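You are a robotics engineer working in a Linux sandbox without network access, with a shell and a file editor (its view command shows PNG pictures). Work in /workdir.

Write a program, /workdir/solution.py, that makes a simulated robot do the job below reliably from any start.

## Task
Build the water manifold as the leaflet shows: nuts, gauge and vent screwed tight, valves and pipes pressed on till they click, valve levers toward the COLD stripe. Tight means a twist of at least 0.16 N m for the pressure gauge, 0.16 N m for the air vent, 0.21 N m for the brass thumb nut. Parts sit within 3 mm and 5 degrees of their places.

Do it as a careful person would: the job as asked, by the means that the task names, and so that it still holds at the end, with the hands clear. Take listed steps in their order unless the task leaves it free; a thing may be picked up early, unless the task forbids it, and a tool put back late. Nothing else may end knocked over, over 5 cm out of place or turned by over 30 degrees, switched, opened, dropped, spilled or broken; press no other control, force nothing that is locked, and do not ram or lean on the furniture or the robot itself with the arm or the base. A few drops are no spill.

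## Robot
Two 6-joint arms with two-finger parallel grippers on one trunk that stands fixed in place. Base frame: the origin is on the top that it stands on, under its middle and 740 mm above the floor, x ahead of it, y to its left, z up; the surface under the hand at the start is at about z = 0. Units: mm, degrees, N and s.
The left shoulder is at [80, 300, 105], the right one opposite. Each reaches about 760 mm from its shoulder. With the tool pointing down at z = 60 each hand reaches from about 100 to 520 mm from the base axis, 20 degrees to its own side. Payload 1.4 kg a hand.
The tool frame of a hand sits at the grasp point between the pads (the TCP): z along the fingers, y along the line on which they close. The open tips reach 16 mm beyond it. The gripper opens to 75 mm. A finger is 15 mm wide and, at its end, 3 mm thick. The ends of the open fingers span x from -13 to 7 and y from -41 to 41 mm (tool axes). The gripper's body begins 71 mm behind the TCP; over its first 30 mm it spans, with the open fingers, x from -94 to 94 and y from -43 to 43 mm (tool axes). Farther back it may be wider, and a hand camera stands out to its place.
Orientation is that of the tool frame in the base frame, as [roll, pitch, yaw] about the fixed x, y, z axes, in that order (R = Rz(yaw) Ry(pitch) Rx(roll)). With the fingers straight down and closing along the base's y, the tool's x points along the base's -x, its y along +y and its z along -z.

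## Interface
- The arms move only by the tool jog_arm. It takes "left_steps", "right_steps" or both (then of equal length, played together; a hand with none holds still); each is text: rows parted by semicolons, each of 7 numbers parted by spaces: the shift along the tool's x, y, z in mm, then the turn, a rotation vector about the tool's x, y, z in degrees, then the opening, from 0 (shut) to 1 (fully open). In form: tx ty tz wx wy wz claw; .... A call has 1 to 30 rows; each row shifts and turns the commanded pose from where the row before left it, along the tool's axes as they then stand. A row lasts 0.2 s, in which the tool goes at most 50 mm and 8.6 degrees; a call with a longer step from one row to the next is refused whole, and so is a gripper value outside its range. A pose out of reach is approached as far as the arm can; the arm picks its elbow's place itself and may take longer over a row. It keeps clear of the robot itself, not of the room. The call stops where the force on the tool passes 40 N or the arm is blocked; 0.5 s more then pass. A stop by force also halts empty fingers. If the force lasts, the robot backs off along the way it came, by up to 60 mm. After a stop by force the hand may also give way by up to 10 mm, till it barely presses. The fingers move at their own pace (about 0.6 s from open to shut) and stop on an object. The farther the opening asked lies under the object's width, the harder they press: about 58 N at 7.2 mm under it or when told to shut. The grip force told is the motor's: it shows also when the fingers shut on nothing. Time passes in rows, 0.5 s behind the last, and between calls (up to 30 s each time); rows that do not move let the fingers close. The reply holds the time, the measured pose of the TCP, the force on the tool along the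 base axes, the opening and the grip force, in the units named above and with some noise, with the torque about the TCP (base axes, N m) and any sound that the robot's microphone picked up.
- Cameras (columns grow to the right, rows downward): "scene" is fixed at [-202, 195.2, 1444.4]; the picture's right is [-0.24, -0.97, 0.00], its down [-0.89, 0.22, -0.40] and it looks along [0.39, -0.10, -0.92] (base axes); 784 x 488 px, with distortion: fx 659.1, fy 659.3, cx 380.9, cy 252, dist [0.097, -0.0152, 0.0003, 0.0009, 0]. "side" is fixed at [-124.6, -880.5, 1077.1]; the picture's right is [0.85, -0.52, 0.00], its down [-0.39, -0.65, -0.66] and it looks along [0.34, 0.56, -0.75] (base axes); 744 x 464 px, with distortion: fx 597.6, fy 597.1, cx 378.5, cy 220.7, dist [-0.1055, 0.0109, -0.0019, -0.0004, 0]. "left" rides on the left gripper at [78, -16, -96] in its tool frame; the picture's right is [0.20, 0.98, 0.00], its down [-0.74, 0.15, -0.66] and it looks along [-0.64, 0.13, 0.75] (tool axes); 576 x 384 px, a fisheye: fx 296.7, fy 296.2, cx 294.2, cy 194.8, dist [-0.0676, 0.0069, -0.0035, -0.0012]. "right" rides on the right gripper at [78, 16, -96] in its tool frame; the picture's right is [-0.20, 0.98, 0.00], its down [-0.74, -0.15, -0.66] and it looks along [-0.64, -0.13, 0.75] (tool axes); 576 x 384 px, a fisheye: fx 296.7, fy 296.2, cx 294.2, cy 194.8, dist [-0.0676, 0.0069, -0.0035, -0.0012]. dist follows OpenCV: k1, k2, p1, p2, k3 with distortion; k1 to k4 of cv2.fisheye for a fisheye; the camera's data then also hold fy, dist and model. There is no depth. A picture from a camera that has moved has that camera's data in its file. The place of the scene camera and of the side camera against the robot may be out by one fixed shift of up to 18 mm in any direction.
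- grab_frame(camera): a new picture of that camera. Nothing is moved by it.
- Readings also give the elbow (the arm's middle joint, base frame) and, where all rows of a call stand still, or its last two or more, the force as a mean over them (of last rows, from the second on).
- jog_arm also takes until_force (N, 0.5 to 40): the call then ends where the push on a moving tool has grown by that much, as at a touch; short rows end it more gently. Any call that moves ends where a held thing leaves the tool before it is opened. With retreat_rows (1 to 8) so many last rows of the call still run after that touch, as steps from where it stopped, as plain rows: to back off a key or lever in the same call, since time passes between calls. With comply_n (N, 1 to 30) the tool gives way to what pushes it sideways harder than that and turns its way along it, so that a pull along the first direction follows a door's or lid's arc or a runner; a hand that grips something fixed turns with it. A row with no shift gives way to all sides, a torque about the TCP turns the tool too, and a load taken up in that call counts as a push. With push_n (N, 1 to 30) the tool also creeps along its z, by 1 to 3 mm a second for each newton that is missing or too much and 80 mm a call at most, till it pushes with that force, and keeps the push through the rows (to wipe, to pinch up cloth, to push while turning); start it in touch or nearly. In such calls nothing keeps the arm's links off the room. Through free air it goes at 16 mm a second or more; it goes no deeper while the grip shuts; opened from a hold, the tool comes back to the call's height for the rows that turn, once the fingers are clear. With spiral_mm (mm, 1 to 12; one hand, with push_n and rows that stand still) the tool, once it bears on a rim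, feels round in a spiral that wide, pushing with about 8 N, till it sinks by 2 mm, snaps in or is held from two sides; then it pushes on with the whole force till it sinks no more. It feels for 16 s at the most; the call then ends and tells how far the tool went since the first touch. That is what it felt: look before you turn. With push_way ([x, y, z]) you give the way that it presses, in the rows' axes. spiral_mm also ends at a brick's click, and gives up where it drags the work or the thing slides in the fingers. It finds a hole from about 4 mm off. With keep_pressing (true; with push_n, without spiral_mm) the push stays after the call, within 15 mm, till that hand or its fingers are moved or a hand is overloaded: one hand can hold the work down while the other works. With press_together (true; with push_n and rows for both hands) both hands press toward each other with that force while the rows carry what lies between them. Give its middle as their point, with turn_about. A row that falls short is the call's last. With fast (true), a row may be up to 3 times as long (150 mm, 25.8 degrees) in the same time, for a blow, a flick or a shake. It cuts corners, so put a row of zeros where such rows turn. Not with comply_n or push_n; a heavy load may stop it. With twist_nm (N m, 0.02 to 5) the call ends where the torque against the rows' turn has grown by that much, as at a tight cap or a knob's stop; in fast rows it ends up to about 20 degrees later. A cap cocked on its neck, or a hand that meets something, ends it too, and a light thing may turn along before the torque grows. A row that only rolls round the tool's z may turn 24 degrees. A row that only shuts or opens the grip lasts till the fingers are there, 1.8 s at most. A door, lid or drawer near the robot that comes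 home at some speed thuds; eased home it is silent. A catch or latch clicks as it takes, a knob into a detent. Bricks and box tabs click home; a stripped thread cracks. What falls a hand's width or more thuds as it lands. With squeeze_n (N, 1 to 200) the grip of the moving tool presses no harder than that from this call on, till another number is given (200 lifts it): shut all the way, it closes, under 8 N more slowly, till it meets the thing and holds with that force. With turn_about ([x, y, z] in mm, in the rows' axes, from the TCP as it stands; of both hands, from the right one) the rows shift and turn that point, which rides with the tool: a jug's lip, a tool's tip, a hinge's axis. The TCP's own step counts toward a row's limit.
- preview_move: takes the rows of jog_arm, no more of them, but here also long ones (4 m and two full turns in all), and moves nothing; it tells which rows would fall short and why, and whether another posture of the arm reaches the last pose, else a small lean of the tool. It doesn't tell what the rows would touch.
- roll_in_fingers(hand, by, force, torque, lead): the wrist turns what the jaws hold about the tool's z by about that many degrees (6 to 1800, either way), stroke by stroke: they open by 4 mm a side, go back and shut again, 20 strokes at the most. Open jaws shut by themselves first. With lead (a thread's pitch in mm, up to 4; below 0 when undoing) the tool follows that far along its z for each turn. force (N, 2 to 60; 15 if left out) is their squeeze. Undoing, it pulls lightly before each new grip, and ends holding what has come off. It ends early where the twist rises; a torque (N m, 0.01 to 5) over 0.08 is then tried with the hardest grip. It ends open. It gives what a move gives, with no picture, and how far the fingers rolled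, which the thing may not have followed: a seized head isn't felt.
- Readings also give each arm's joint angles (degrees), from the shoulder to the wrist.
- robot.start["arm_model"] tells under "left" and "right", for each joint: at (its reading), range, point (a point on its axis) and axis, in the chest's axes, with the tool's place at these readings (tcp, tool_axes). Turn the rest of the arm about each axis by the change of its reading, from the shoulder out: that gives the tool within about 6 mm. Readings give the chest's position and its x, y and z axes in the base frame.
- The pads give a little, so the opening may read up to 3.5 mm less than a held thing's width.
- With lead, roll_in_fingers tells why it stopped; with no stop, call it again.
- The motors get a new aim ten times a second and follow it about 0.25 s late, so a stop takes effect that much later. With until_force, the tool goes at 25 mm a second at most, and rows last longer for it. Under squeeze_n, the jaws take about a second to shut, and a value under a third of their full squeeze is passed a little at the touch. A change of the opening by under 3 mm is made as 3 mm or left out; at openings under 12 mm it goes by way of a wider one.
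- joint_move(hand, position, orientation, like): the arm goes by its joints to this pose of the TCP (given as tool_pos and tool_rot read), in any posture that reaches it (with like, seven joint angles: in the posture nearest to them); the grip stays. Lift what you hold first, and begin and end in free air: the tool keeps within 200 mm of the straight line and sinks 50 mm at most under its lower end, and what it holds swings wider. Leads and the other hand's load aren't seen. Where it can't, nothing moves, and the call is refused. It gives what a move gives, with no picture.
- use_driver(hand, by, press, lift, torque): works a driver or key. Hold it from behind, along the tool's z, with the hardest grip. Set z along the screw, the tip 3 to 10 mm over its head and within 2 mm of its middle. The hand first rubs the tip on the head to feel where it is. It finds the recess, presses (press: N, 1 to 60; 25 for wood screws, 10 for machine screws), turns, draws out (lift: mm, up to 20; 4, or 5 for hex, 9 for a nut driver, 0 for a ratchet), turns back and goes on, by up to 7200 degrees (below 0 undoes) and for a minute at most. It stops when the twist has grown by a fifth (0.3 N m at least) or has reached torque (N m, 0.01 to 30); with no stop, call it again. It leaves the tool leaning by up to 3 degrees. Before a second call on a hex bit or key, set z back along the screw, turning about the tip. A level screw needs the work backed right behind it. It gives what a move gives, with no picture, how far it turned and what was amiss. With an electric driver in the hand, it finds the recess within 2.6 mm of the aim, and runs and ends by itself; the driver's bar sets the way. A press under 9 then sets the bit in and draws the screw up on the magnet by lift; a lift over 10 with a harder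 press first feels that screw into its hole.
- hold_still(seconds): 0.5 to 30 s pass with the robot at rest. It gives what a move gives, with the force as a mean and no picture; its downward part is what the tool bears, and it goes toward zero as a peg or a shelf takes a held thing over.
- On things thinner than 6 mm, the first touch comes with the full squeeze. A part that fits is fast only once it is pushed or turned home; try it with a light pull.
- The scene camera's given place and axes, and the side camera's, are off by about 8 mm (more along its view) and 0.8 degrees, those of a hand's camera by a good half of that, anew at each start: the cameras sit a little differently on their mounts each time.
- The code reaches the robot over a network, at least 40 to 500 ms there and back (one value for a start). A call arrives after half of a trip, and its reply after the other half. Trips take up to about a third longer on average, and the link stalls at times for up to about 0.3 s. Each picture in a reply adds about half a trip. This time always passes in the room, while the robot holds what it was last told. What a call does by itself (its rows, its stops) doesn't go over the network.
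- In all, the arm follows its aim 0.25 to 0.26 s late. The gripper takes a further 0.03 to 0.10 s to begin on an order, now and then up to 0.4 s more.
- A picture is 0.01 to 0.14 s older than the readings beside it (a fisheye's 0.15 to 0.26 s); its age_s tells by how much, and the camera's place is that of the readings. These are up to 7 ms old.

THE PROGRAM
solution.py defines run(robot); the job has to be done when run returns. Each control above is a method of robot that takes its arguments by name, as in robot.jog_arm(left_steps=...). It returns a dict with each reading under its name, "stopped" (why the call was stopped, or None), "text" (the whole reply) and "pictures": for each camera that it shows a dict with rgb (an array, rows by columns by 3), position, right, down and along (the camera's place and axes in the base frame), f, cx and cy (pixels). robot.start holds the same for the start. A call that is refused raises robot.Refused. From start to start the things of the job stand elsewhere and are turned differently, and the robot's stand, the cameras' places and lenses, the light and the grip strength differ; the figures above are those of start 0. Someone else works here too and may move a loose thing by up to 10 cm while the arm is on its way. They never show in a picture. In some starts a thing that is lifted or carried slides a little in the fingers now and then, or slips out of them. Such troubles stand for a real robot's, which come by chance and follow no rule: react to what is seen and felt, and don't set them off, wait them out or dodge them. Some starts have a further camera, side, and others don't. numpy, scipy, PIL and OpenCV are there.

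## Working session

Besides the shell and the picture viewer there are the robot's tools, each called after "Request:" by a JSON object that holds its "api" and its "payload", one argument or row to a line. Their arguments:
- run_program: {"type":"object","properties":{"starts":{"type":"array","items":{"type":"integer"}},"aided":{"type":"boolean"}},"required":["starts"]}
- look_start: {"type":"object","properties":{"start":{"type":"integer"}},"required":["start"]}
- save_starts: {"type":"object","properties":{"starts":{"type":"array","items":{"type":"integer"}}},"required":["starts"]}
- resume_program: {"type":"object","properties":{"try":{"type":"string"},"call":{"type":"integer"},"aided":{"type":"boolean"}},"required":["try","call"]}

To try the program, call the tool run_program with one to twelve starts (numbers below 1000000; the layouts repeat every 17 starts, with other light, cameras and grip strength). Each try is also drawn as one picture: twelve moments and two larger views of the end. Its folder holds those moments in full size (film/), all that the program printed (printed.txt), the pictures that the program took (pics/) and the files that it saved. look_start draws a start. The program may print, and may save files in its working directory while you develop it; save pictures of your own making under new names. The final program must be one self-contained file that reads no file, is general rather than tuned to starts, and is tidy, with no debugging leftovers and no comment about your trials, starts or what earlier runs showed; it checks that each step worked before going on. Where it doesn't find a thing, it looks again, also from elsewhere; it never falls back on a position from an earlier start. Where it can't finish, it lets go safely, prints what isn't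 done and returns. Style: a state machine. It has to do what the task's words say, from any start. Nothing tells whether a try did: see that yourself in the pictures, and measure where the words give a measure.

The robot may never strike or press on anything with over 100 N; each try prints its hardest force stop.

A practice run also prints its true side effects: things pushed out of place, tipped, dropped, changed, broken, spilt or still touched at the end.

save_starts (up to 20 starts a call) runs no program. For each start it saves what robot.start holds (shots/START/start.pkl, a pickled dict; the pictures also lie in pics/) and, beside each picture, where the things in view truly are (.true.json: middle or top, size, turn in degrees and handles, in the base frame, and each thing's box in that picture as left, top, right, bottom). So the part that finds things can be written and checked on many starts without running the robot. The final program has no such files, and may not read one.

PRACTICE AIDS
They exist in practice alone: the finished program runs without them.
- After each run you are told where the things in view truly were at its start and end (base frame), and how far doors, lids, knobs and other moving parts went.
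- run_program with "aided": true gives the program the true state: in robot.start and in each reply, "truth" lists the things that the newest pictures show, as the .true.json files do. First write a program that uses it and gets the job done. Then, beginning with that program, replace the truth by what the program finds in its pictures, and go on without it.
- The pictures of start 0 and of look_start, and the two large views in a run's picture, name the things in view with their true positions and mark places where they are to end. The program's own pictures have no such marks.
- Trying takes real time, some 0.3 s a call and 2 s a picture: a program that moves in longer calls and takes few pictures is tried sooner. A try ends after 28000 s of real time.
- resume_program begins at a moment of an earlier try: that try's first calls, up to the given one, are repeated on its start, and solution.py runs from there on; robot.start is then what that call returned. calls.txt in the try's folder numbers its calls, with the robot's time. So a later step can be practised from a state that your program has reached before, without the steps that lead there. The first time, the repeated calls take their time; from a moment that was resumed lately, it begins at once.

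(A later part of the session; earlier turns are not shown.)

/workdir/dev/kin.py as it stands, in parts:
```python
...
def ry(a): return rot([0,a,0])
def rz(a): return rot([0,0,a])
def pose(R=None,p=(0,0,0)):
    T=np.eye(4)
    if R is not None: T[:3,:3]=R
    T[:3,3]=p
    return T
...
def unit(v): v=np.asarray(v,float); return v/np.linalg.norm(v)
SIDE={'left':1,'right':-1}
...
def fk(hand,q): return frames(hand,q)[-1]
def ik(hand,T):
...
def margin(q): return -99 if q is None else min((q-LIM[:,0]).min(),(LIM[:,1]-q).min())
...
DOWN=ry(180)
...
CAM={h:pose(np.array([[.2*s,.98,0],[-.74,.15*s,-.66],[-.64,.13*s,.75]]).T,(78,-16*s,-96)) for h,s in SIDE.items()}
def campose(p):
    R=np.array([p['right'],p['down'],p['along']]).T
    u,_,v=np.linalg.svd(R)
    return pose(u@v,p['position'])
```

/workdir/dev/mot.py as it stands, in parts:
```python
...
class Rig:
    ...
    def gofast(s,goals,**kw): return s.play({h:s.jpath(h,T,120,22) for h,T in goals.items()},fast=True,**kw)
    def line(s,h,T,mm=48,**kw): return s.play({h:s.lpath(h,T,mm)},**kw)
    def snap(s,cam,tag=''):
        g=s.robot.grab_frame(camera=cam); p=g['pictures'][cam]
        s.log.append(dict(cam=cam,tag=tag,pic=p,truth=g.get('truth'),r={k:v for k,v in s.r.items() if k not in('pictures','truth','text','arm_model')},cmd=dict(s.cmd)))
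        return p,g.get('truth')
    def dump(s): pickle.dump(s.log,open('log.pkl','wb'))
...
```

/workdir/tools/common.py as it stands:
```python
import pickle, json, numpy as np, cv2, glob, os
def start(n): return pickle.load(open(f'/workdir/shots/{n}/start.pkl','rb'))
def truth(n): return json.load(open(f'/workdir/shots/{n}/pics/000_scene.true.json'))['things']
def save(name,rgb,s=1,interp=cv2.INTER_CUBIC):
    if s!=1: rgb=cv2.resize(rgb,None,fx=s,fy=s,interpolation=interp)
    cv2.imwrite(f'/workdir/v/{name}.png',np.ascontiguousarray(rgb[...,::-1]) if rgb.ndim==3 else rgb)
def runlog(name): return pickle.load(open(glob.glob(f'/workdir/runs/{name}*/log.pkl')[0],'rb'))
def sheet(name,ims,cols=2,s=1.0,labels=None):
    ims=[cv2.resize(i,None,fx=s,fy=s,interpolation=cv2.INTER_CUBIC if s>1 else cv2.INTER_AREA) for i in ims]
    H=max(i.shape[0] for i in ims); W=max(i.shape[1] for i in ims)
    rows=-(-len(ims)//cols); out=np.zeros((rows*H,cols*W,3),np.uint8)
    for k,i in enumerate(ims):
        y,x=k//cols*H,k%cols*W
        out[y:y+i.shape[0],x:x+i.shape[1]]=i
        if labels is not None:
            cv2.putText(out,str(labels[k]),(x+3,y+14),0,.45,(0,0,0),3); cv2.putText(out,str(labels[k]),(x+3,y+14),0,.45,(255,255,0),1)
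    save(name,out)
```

View /workdir/v/a.png

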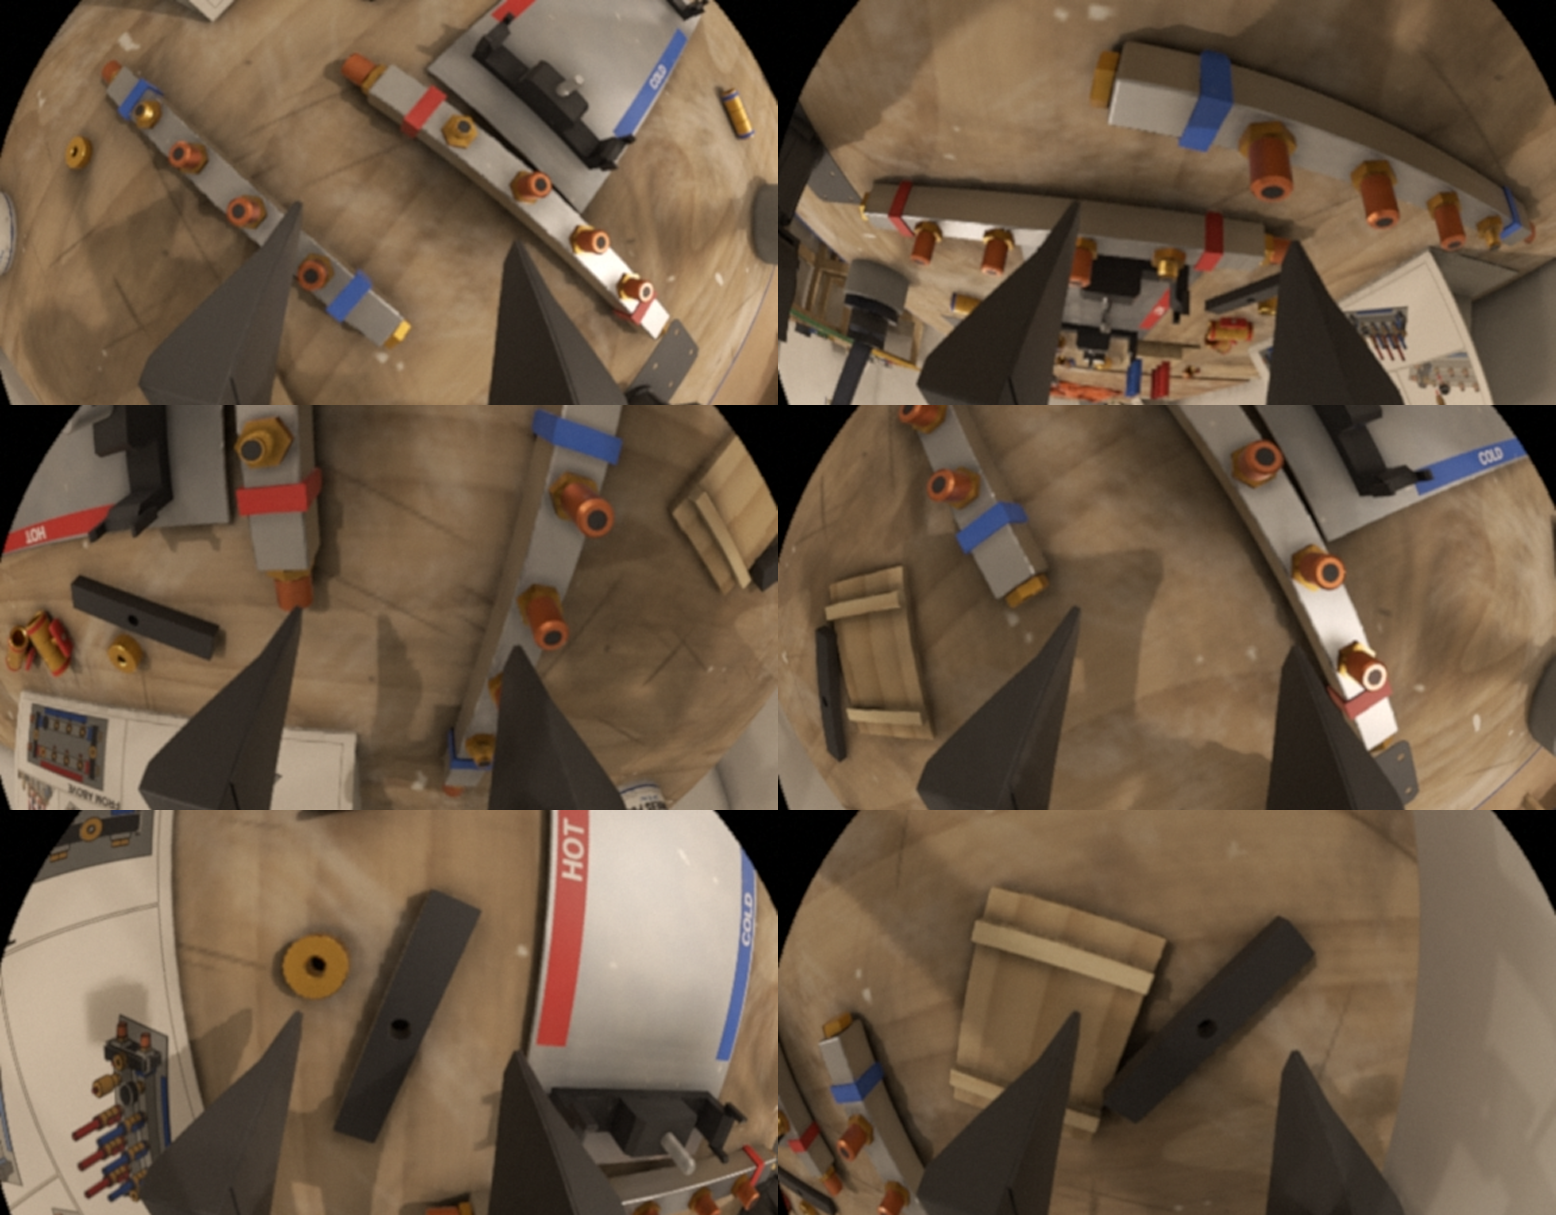

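View /workdir/v/b.png

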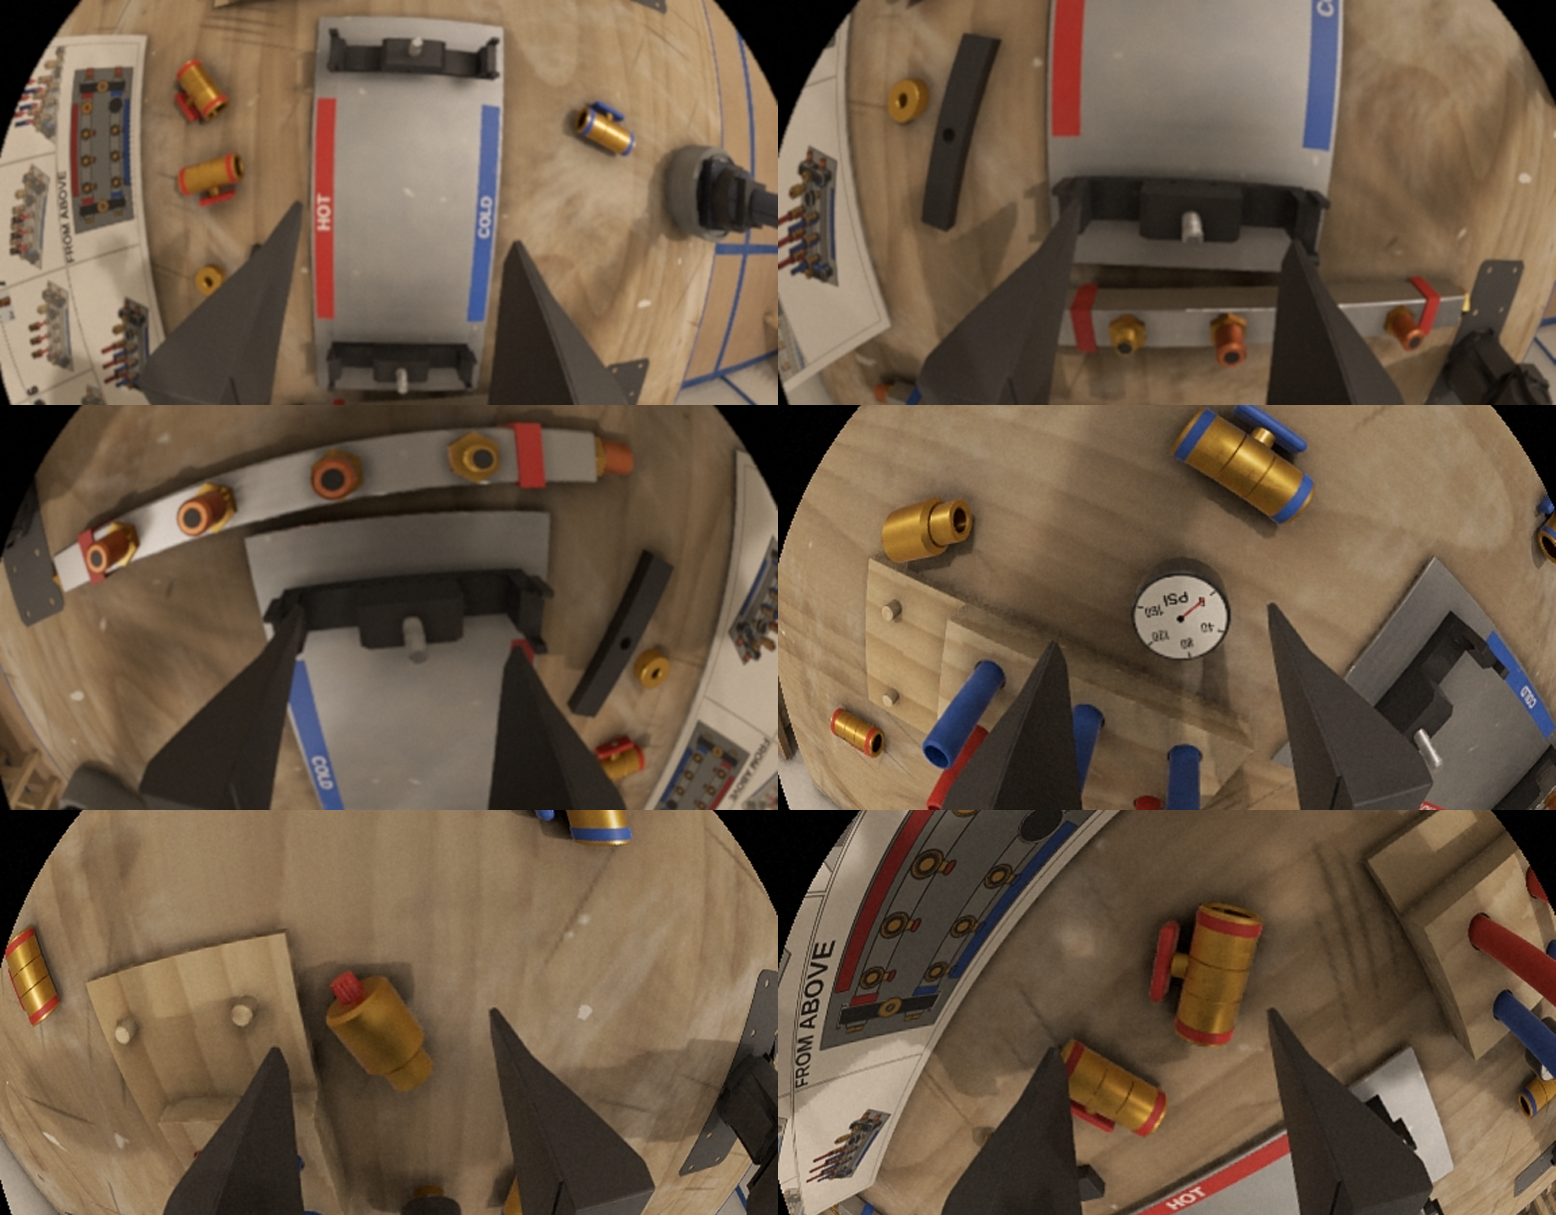

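View /workdir/v/c.png

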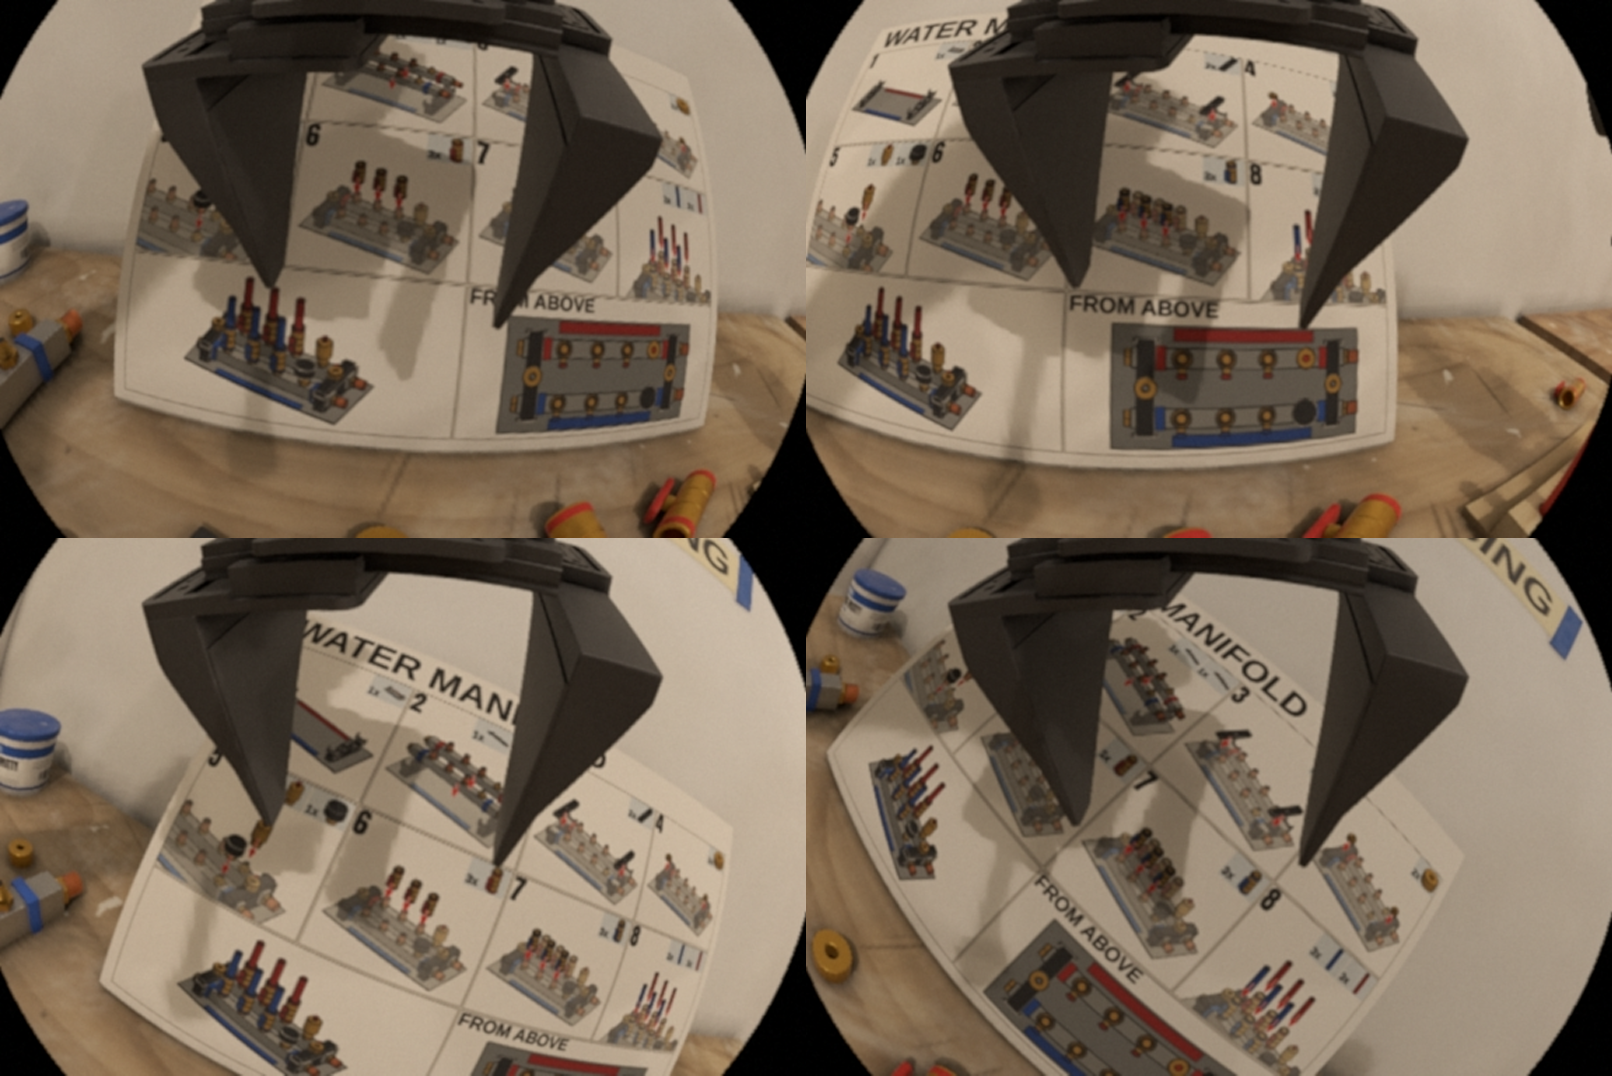

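View /workdir/v/d.png

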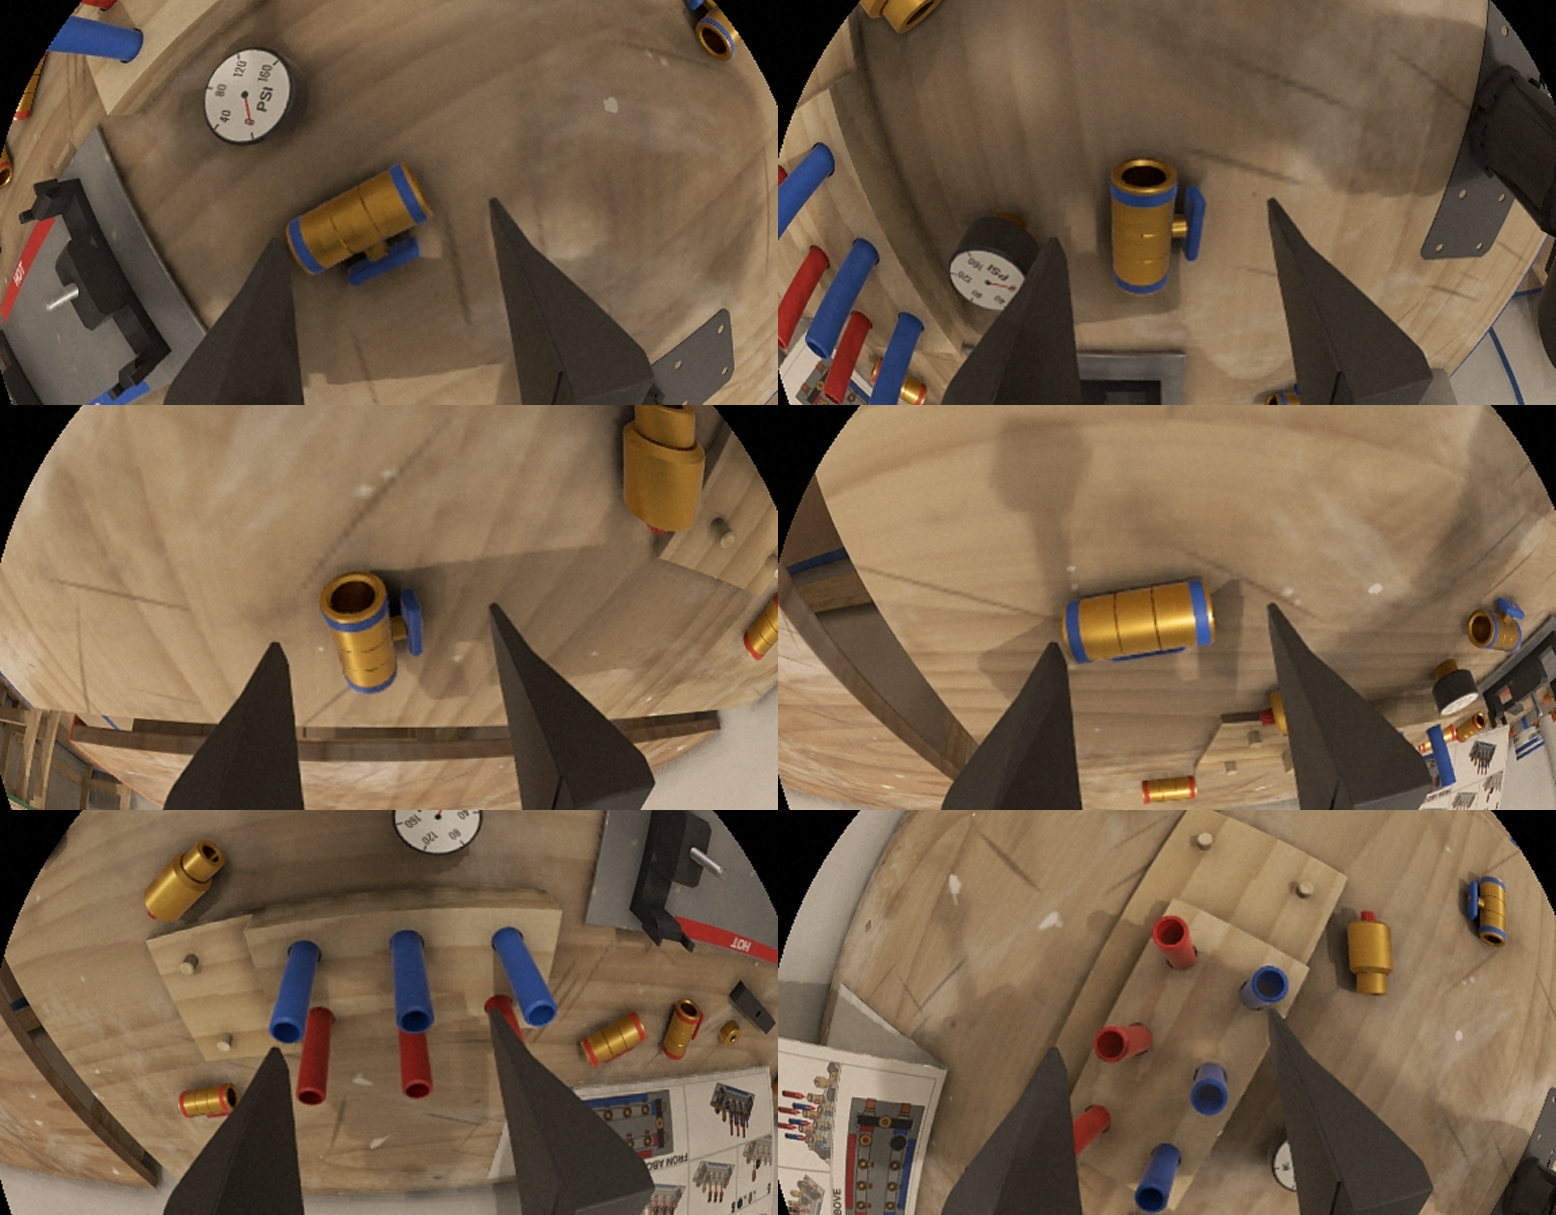

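```bash
cd /workdir; cat > dev/cam.py <<'E'
import numpy as np, cv2
from kin import *
class Cam:
    def __init__(s,p,T=None):
        s.rgb=p['rgb']; s.f=np.array([p['f'],p.get('fy',p['f'])]); s.c=np.array([p['cx'],p['cy']])
        s.fish=p.get('model')=='fisheye'; s.k=np.array(p.get('dist',[0]*5),float)
        s.T=campose(p) if T is None else T
    def px(s,X):
        "camera frame -> pixel"
        x,y,z=X[...,0],X[...,1],X[...,2]; k=s.k
        if s.fish:
            r=np.hypot(x,y)+1e-9; t=np.arctan2(r,z); t2=np.minimum(t*t,2.)
            g=t*(1+t2*(k[0]+t2*(k[1]+t2*(k[2]+t2*k[3]))))/r
            return np.stack([x*g,y*g],-1)*s.f+s.c
        z=np.maximum(z,1e-3); x=x/z; y=y/z; r2=np.minimum(x*x+y*y,2.)
        g=1+r2*(k[0]+r2*(k[1]+r2*k[4]))
        return np.stack([x*g+2*k[2]*x*y+k[3]*(r2+2*x*x),y*g+k[2]*(r2+2*y*y)+2*k[3]*x*y],-1)*s.f+s.c
    def project(s,P): return s.px((np.asarray(P,float)-s.T[:3,3])@s.T[:3,:3])
    def ray(s,uv):
        "pixel -> unit ray in the camera frame"
        uv=np.asarray(uv,float); m=(uv-s.c)/s.f; k=s.k
        if s.fish:
            d=np.linalg.norm(m,axis=-1,keepdims=True)+1e-9; t=d.copy()
            for _ in range(8): t2=np.minimum(t*t,2.); t=d/(1+t2*(k[0]+t2*(k[1]+t2*(k[2]+t2*k[3]))))
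            return np.concatenate([m/d*np.sin(t),np.cos(t)],-1)
        X=np.concatenate([m,np.ones_like(m[...,:1])],-1)
        for _ in range(12): X[...,:2]+=(uv-s.px(X))/s.f
        return X/np.linalg.norm(X,axis=-1,keepdims=True)
    def onplane(s,uv,z=0):
        d=s.ray(uv)@s.T[:3,:3].T
        return s.T[:3,3]+d*((z-s.T[2,3])/d[...,2:])
    def top(s,x0,x1,y0,y1,z=0,mm=1.,img=None):
        X,Y=np.meshgrid(np.arange(x1,x0,-mm),np.arange(y1,y0,-mm),indexing='ij')
        uv=s.project(np.stack([X,Y,X*0+z],-1)).astype(np.float32)
        return cv2.remap(s.rgb if img is None else img,uv[...,0],uv[...,1],cv2.INTER_CUBIC)
E
echo "import sys; sys.path.insert(0,'/workdir/dev')
from cam import *
np.set_printoptions(precision=2,suppress=True,linewidth=160)" >> tools/common.py
cd tools; python3 -c "
from common import *
ims=[]
for i in range(17):
    c=Cam(start(i)['pictures']['scene']); im=c.top(-100,900,-1000,1000,0,4.)
    for x in range(0,900,200): cv2.line(im,(0,(900-x)//4),(500,(900-x)//4),(0,255,255),1)
    for y in range(-800,900,200): cv2.line(im,((1000-y)//4,0),((1000-y)//4,250),(0,255,255),1)
    ims.append(im)
sheet('a',ims,3,1,range(17))
ims=[]
for i in (0,2,4,8,15,16,11,7,1,5,10,3):
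    c=Cam(start(i)['pictures']['scene']); ims.append(c.rgb)
"

```

```text
(no output)
```

View /workdir/v/a.png

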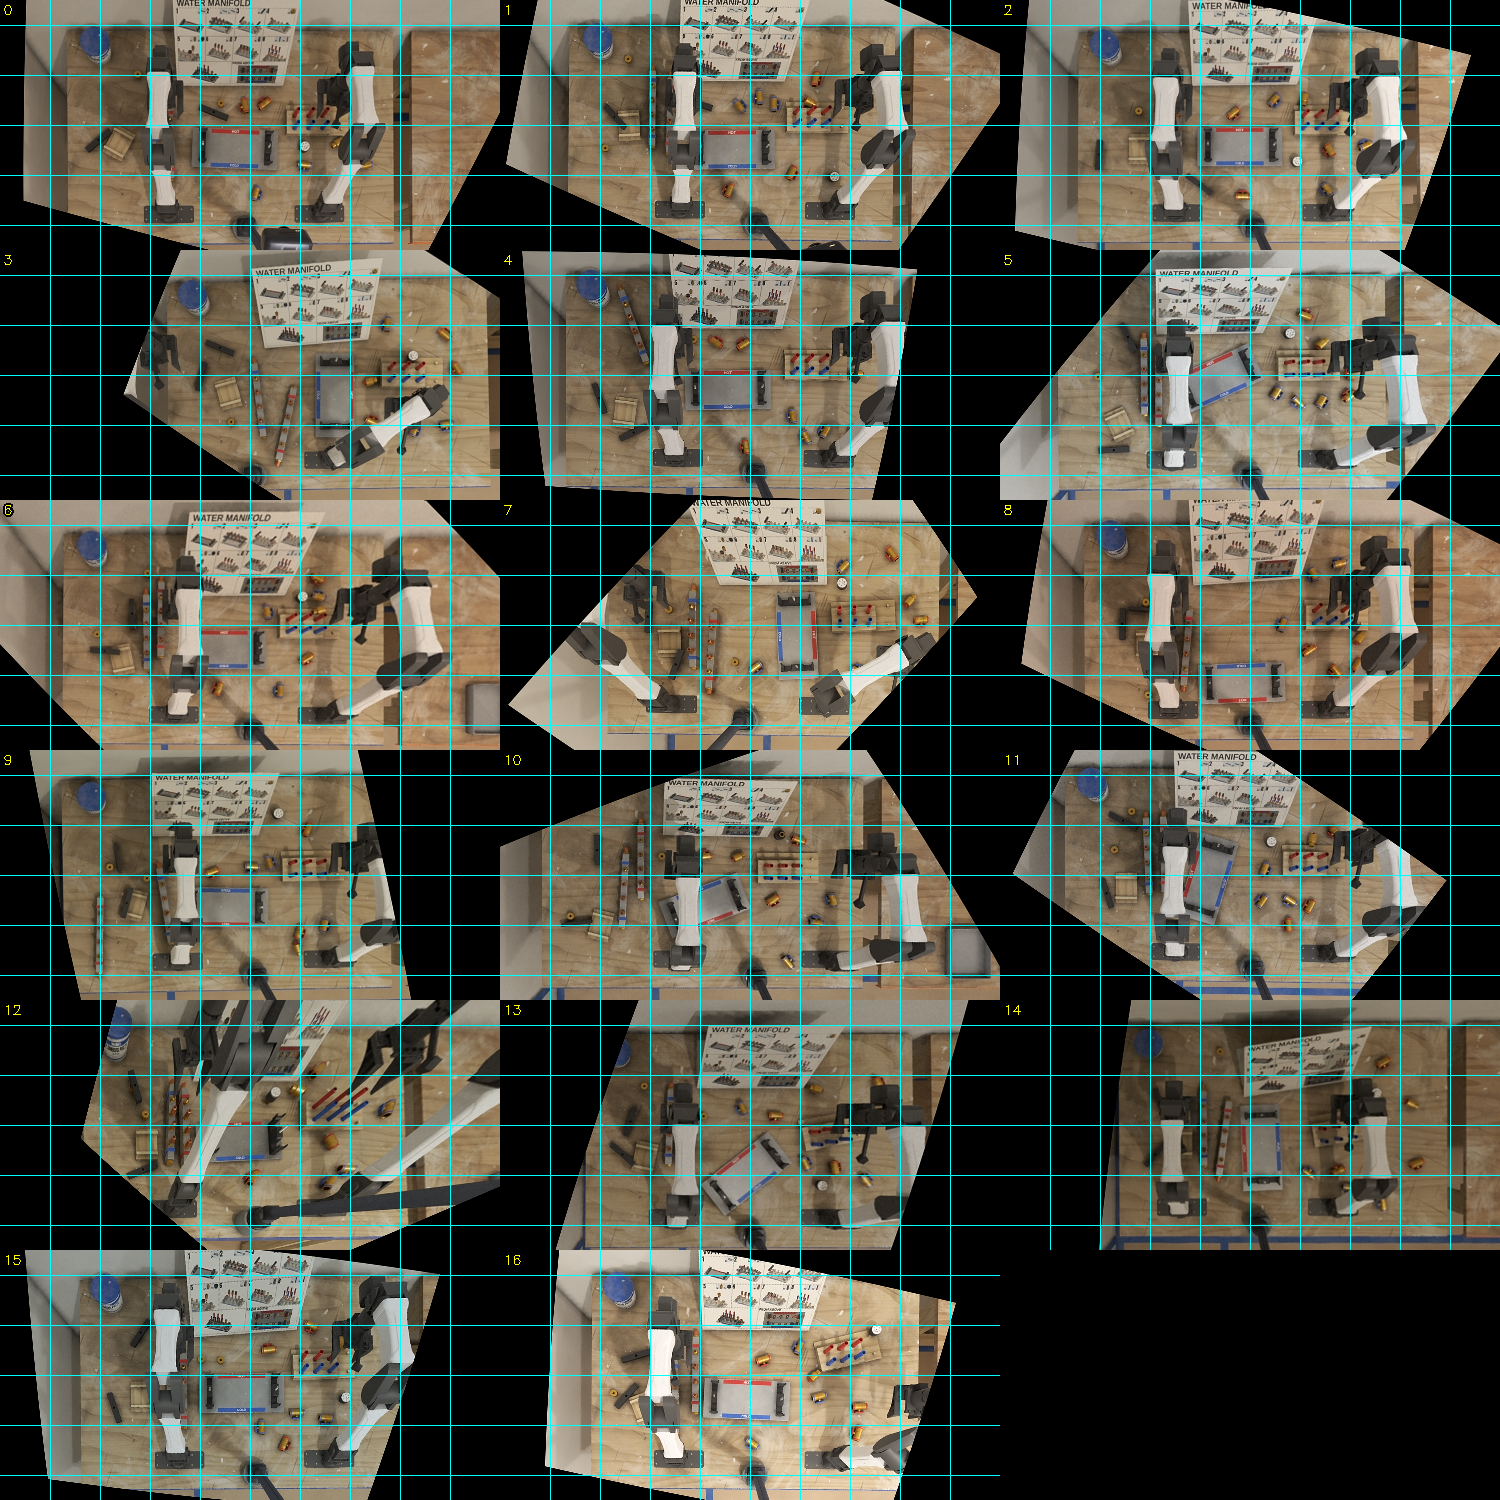

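```bash
cd /workdir; cat > solution.py <<'E'
import sys,time; sys.path.insert(0,'/workdir/dev')
from mot import *
PTS=np.array([[0,41,16],[0,-41,16],[-94,43,-71],[-94,-43,-71],[94,43,-96],[94,-43,-96],[-44,0,-166]])
def safe(h,q):
    if margin(q)<3: return False
    T=fk(h,q); P=PTS@T[:3,:3].T+T[:3,3]
    return P[:,2].min()>100 and P[:,0].max()<520 and P[:,1].max()<420 and (np.hypot(P[:,0],P[:,1])>170).all() and (P[:,1]*SIDE[h]>-150).all() and P[:,0].min()>60
def pathok(h,a,b): return all(safe(h,a+(b-a)*t) for t in np.linspace(.15,1,7))
def run(robot):
    g=Rig(robot); t=time.time(); print('t0',t)
    tr=robot.start['truth']; pc=np.array([x for x in tr if 'backplate' in x['name']][0]['centre'],float); pc[2]=5
    rng=np.random.default_rng(int(pc[0]))
    park={h:np.array([0,-55,125,35,90,0.]) for h in SIDE}
    try:
        g.snap('left','start'); g.snap('right','start')
        g.gofast({h:fk(h,park[h]) for h in SIDE}); g.snap('scene','park')
        if 'side' in robot.start['pictures']: g.snap('side','park')
        for h in SIDE:
            q=park[h]
            for k in range(11):
                aim=pc+rng.normal(0,25,3)*[1,1,0]
                if k>=8: aim=np.array([rng.uniform(150,550),SIDE[h]*rng.uniform(150,550),0])
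                best=None
                for i in range(1500):
                    R=rz(rng.uniform(-180,180))@ry(-rng.uniform(-20,60))@rz(rng.uniform(-180,180))@DOWN
                    d=unit(R@CAM[h][:3,:3]@[0,-.2,1])
                    if d[2]>-.55: continue
                    dist=rng.uniform(230,380+i*.2)
                    T=pose(R,aim-d*dist-R@CAM[h][:3,3]); q1=ik(h,T)
                    if q1 is None or not safe(h,q1) or abs(q1[5]-q[5])>150 or not pathok(h,q,q1) or not pathok(h,park[h],q1): continue
                    best=q1; break
                if best is None: continue
                q=best; g.gofast({h:fk(h,q)}); g.snap(h,'plate' if k<8 else 'survey')
            g.gofast({h:fk(h,park[h])})
    finally: g.dump()
    print('t1',time.time(),time.time()-t,len(g.log))
E
```

```text
(no output)
```

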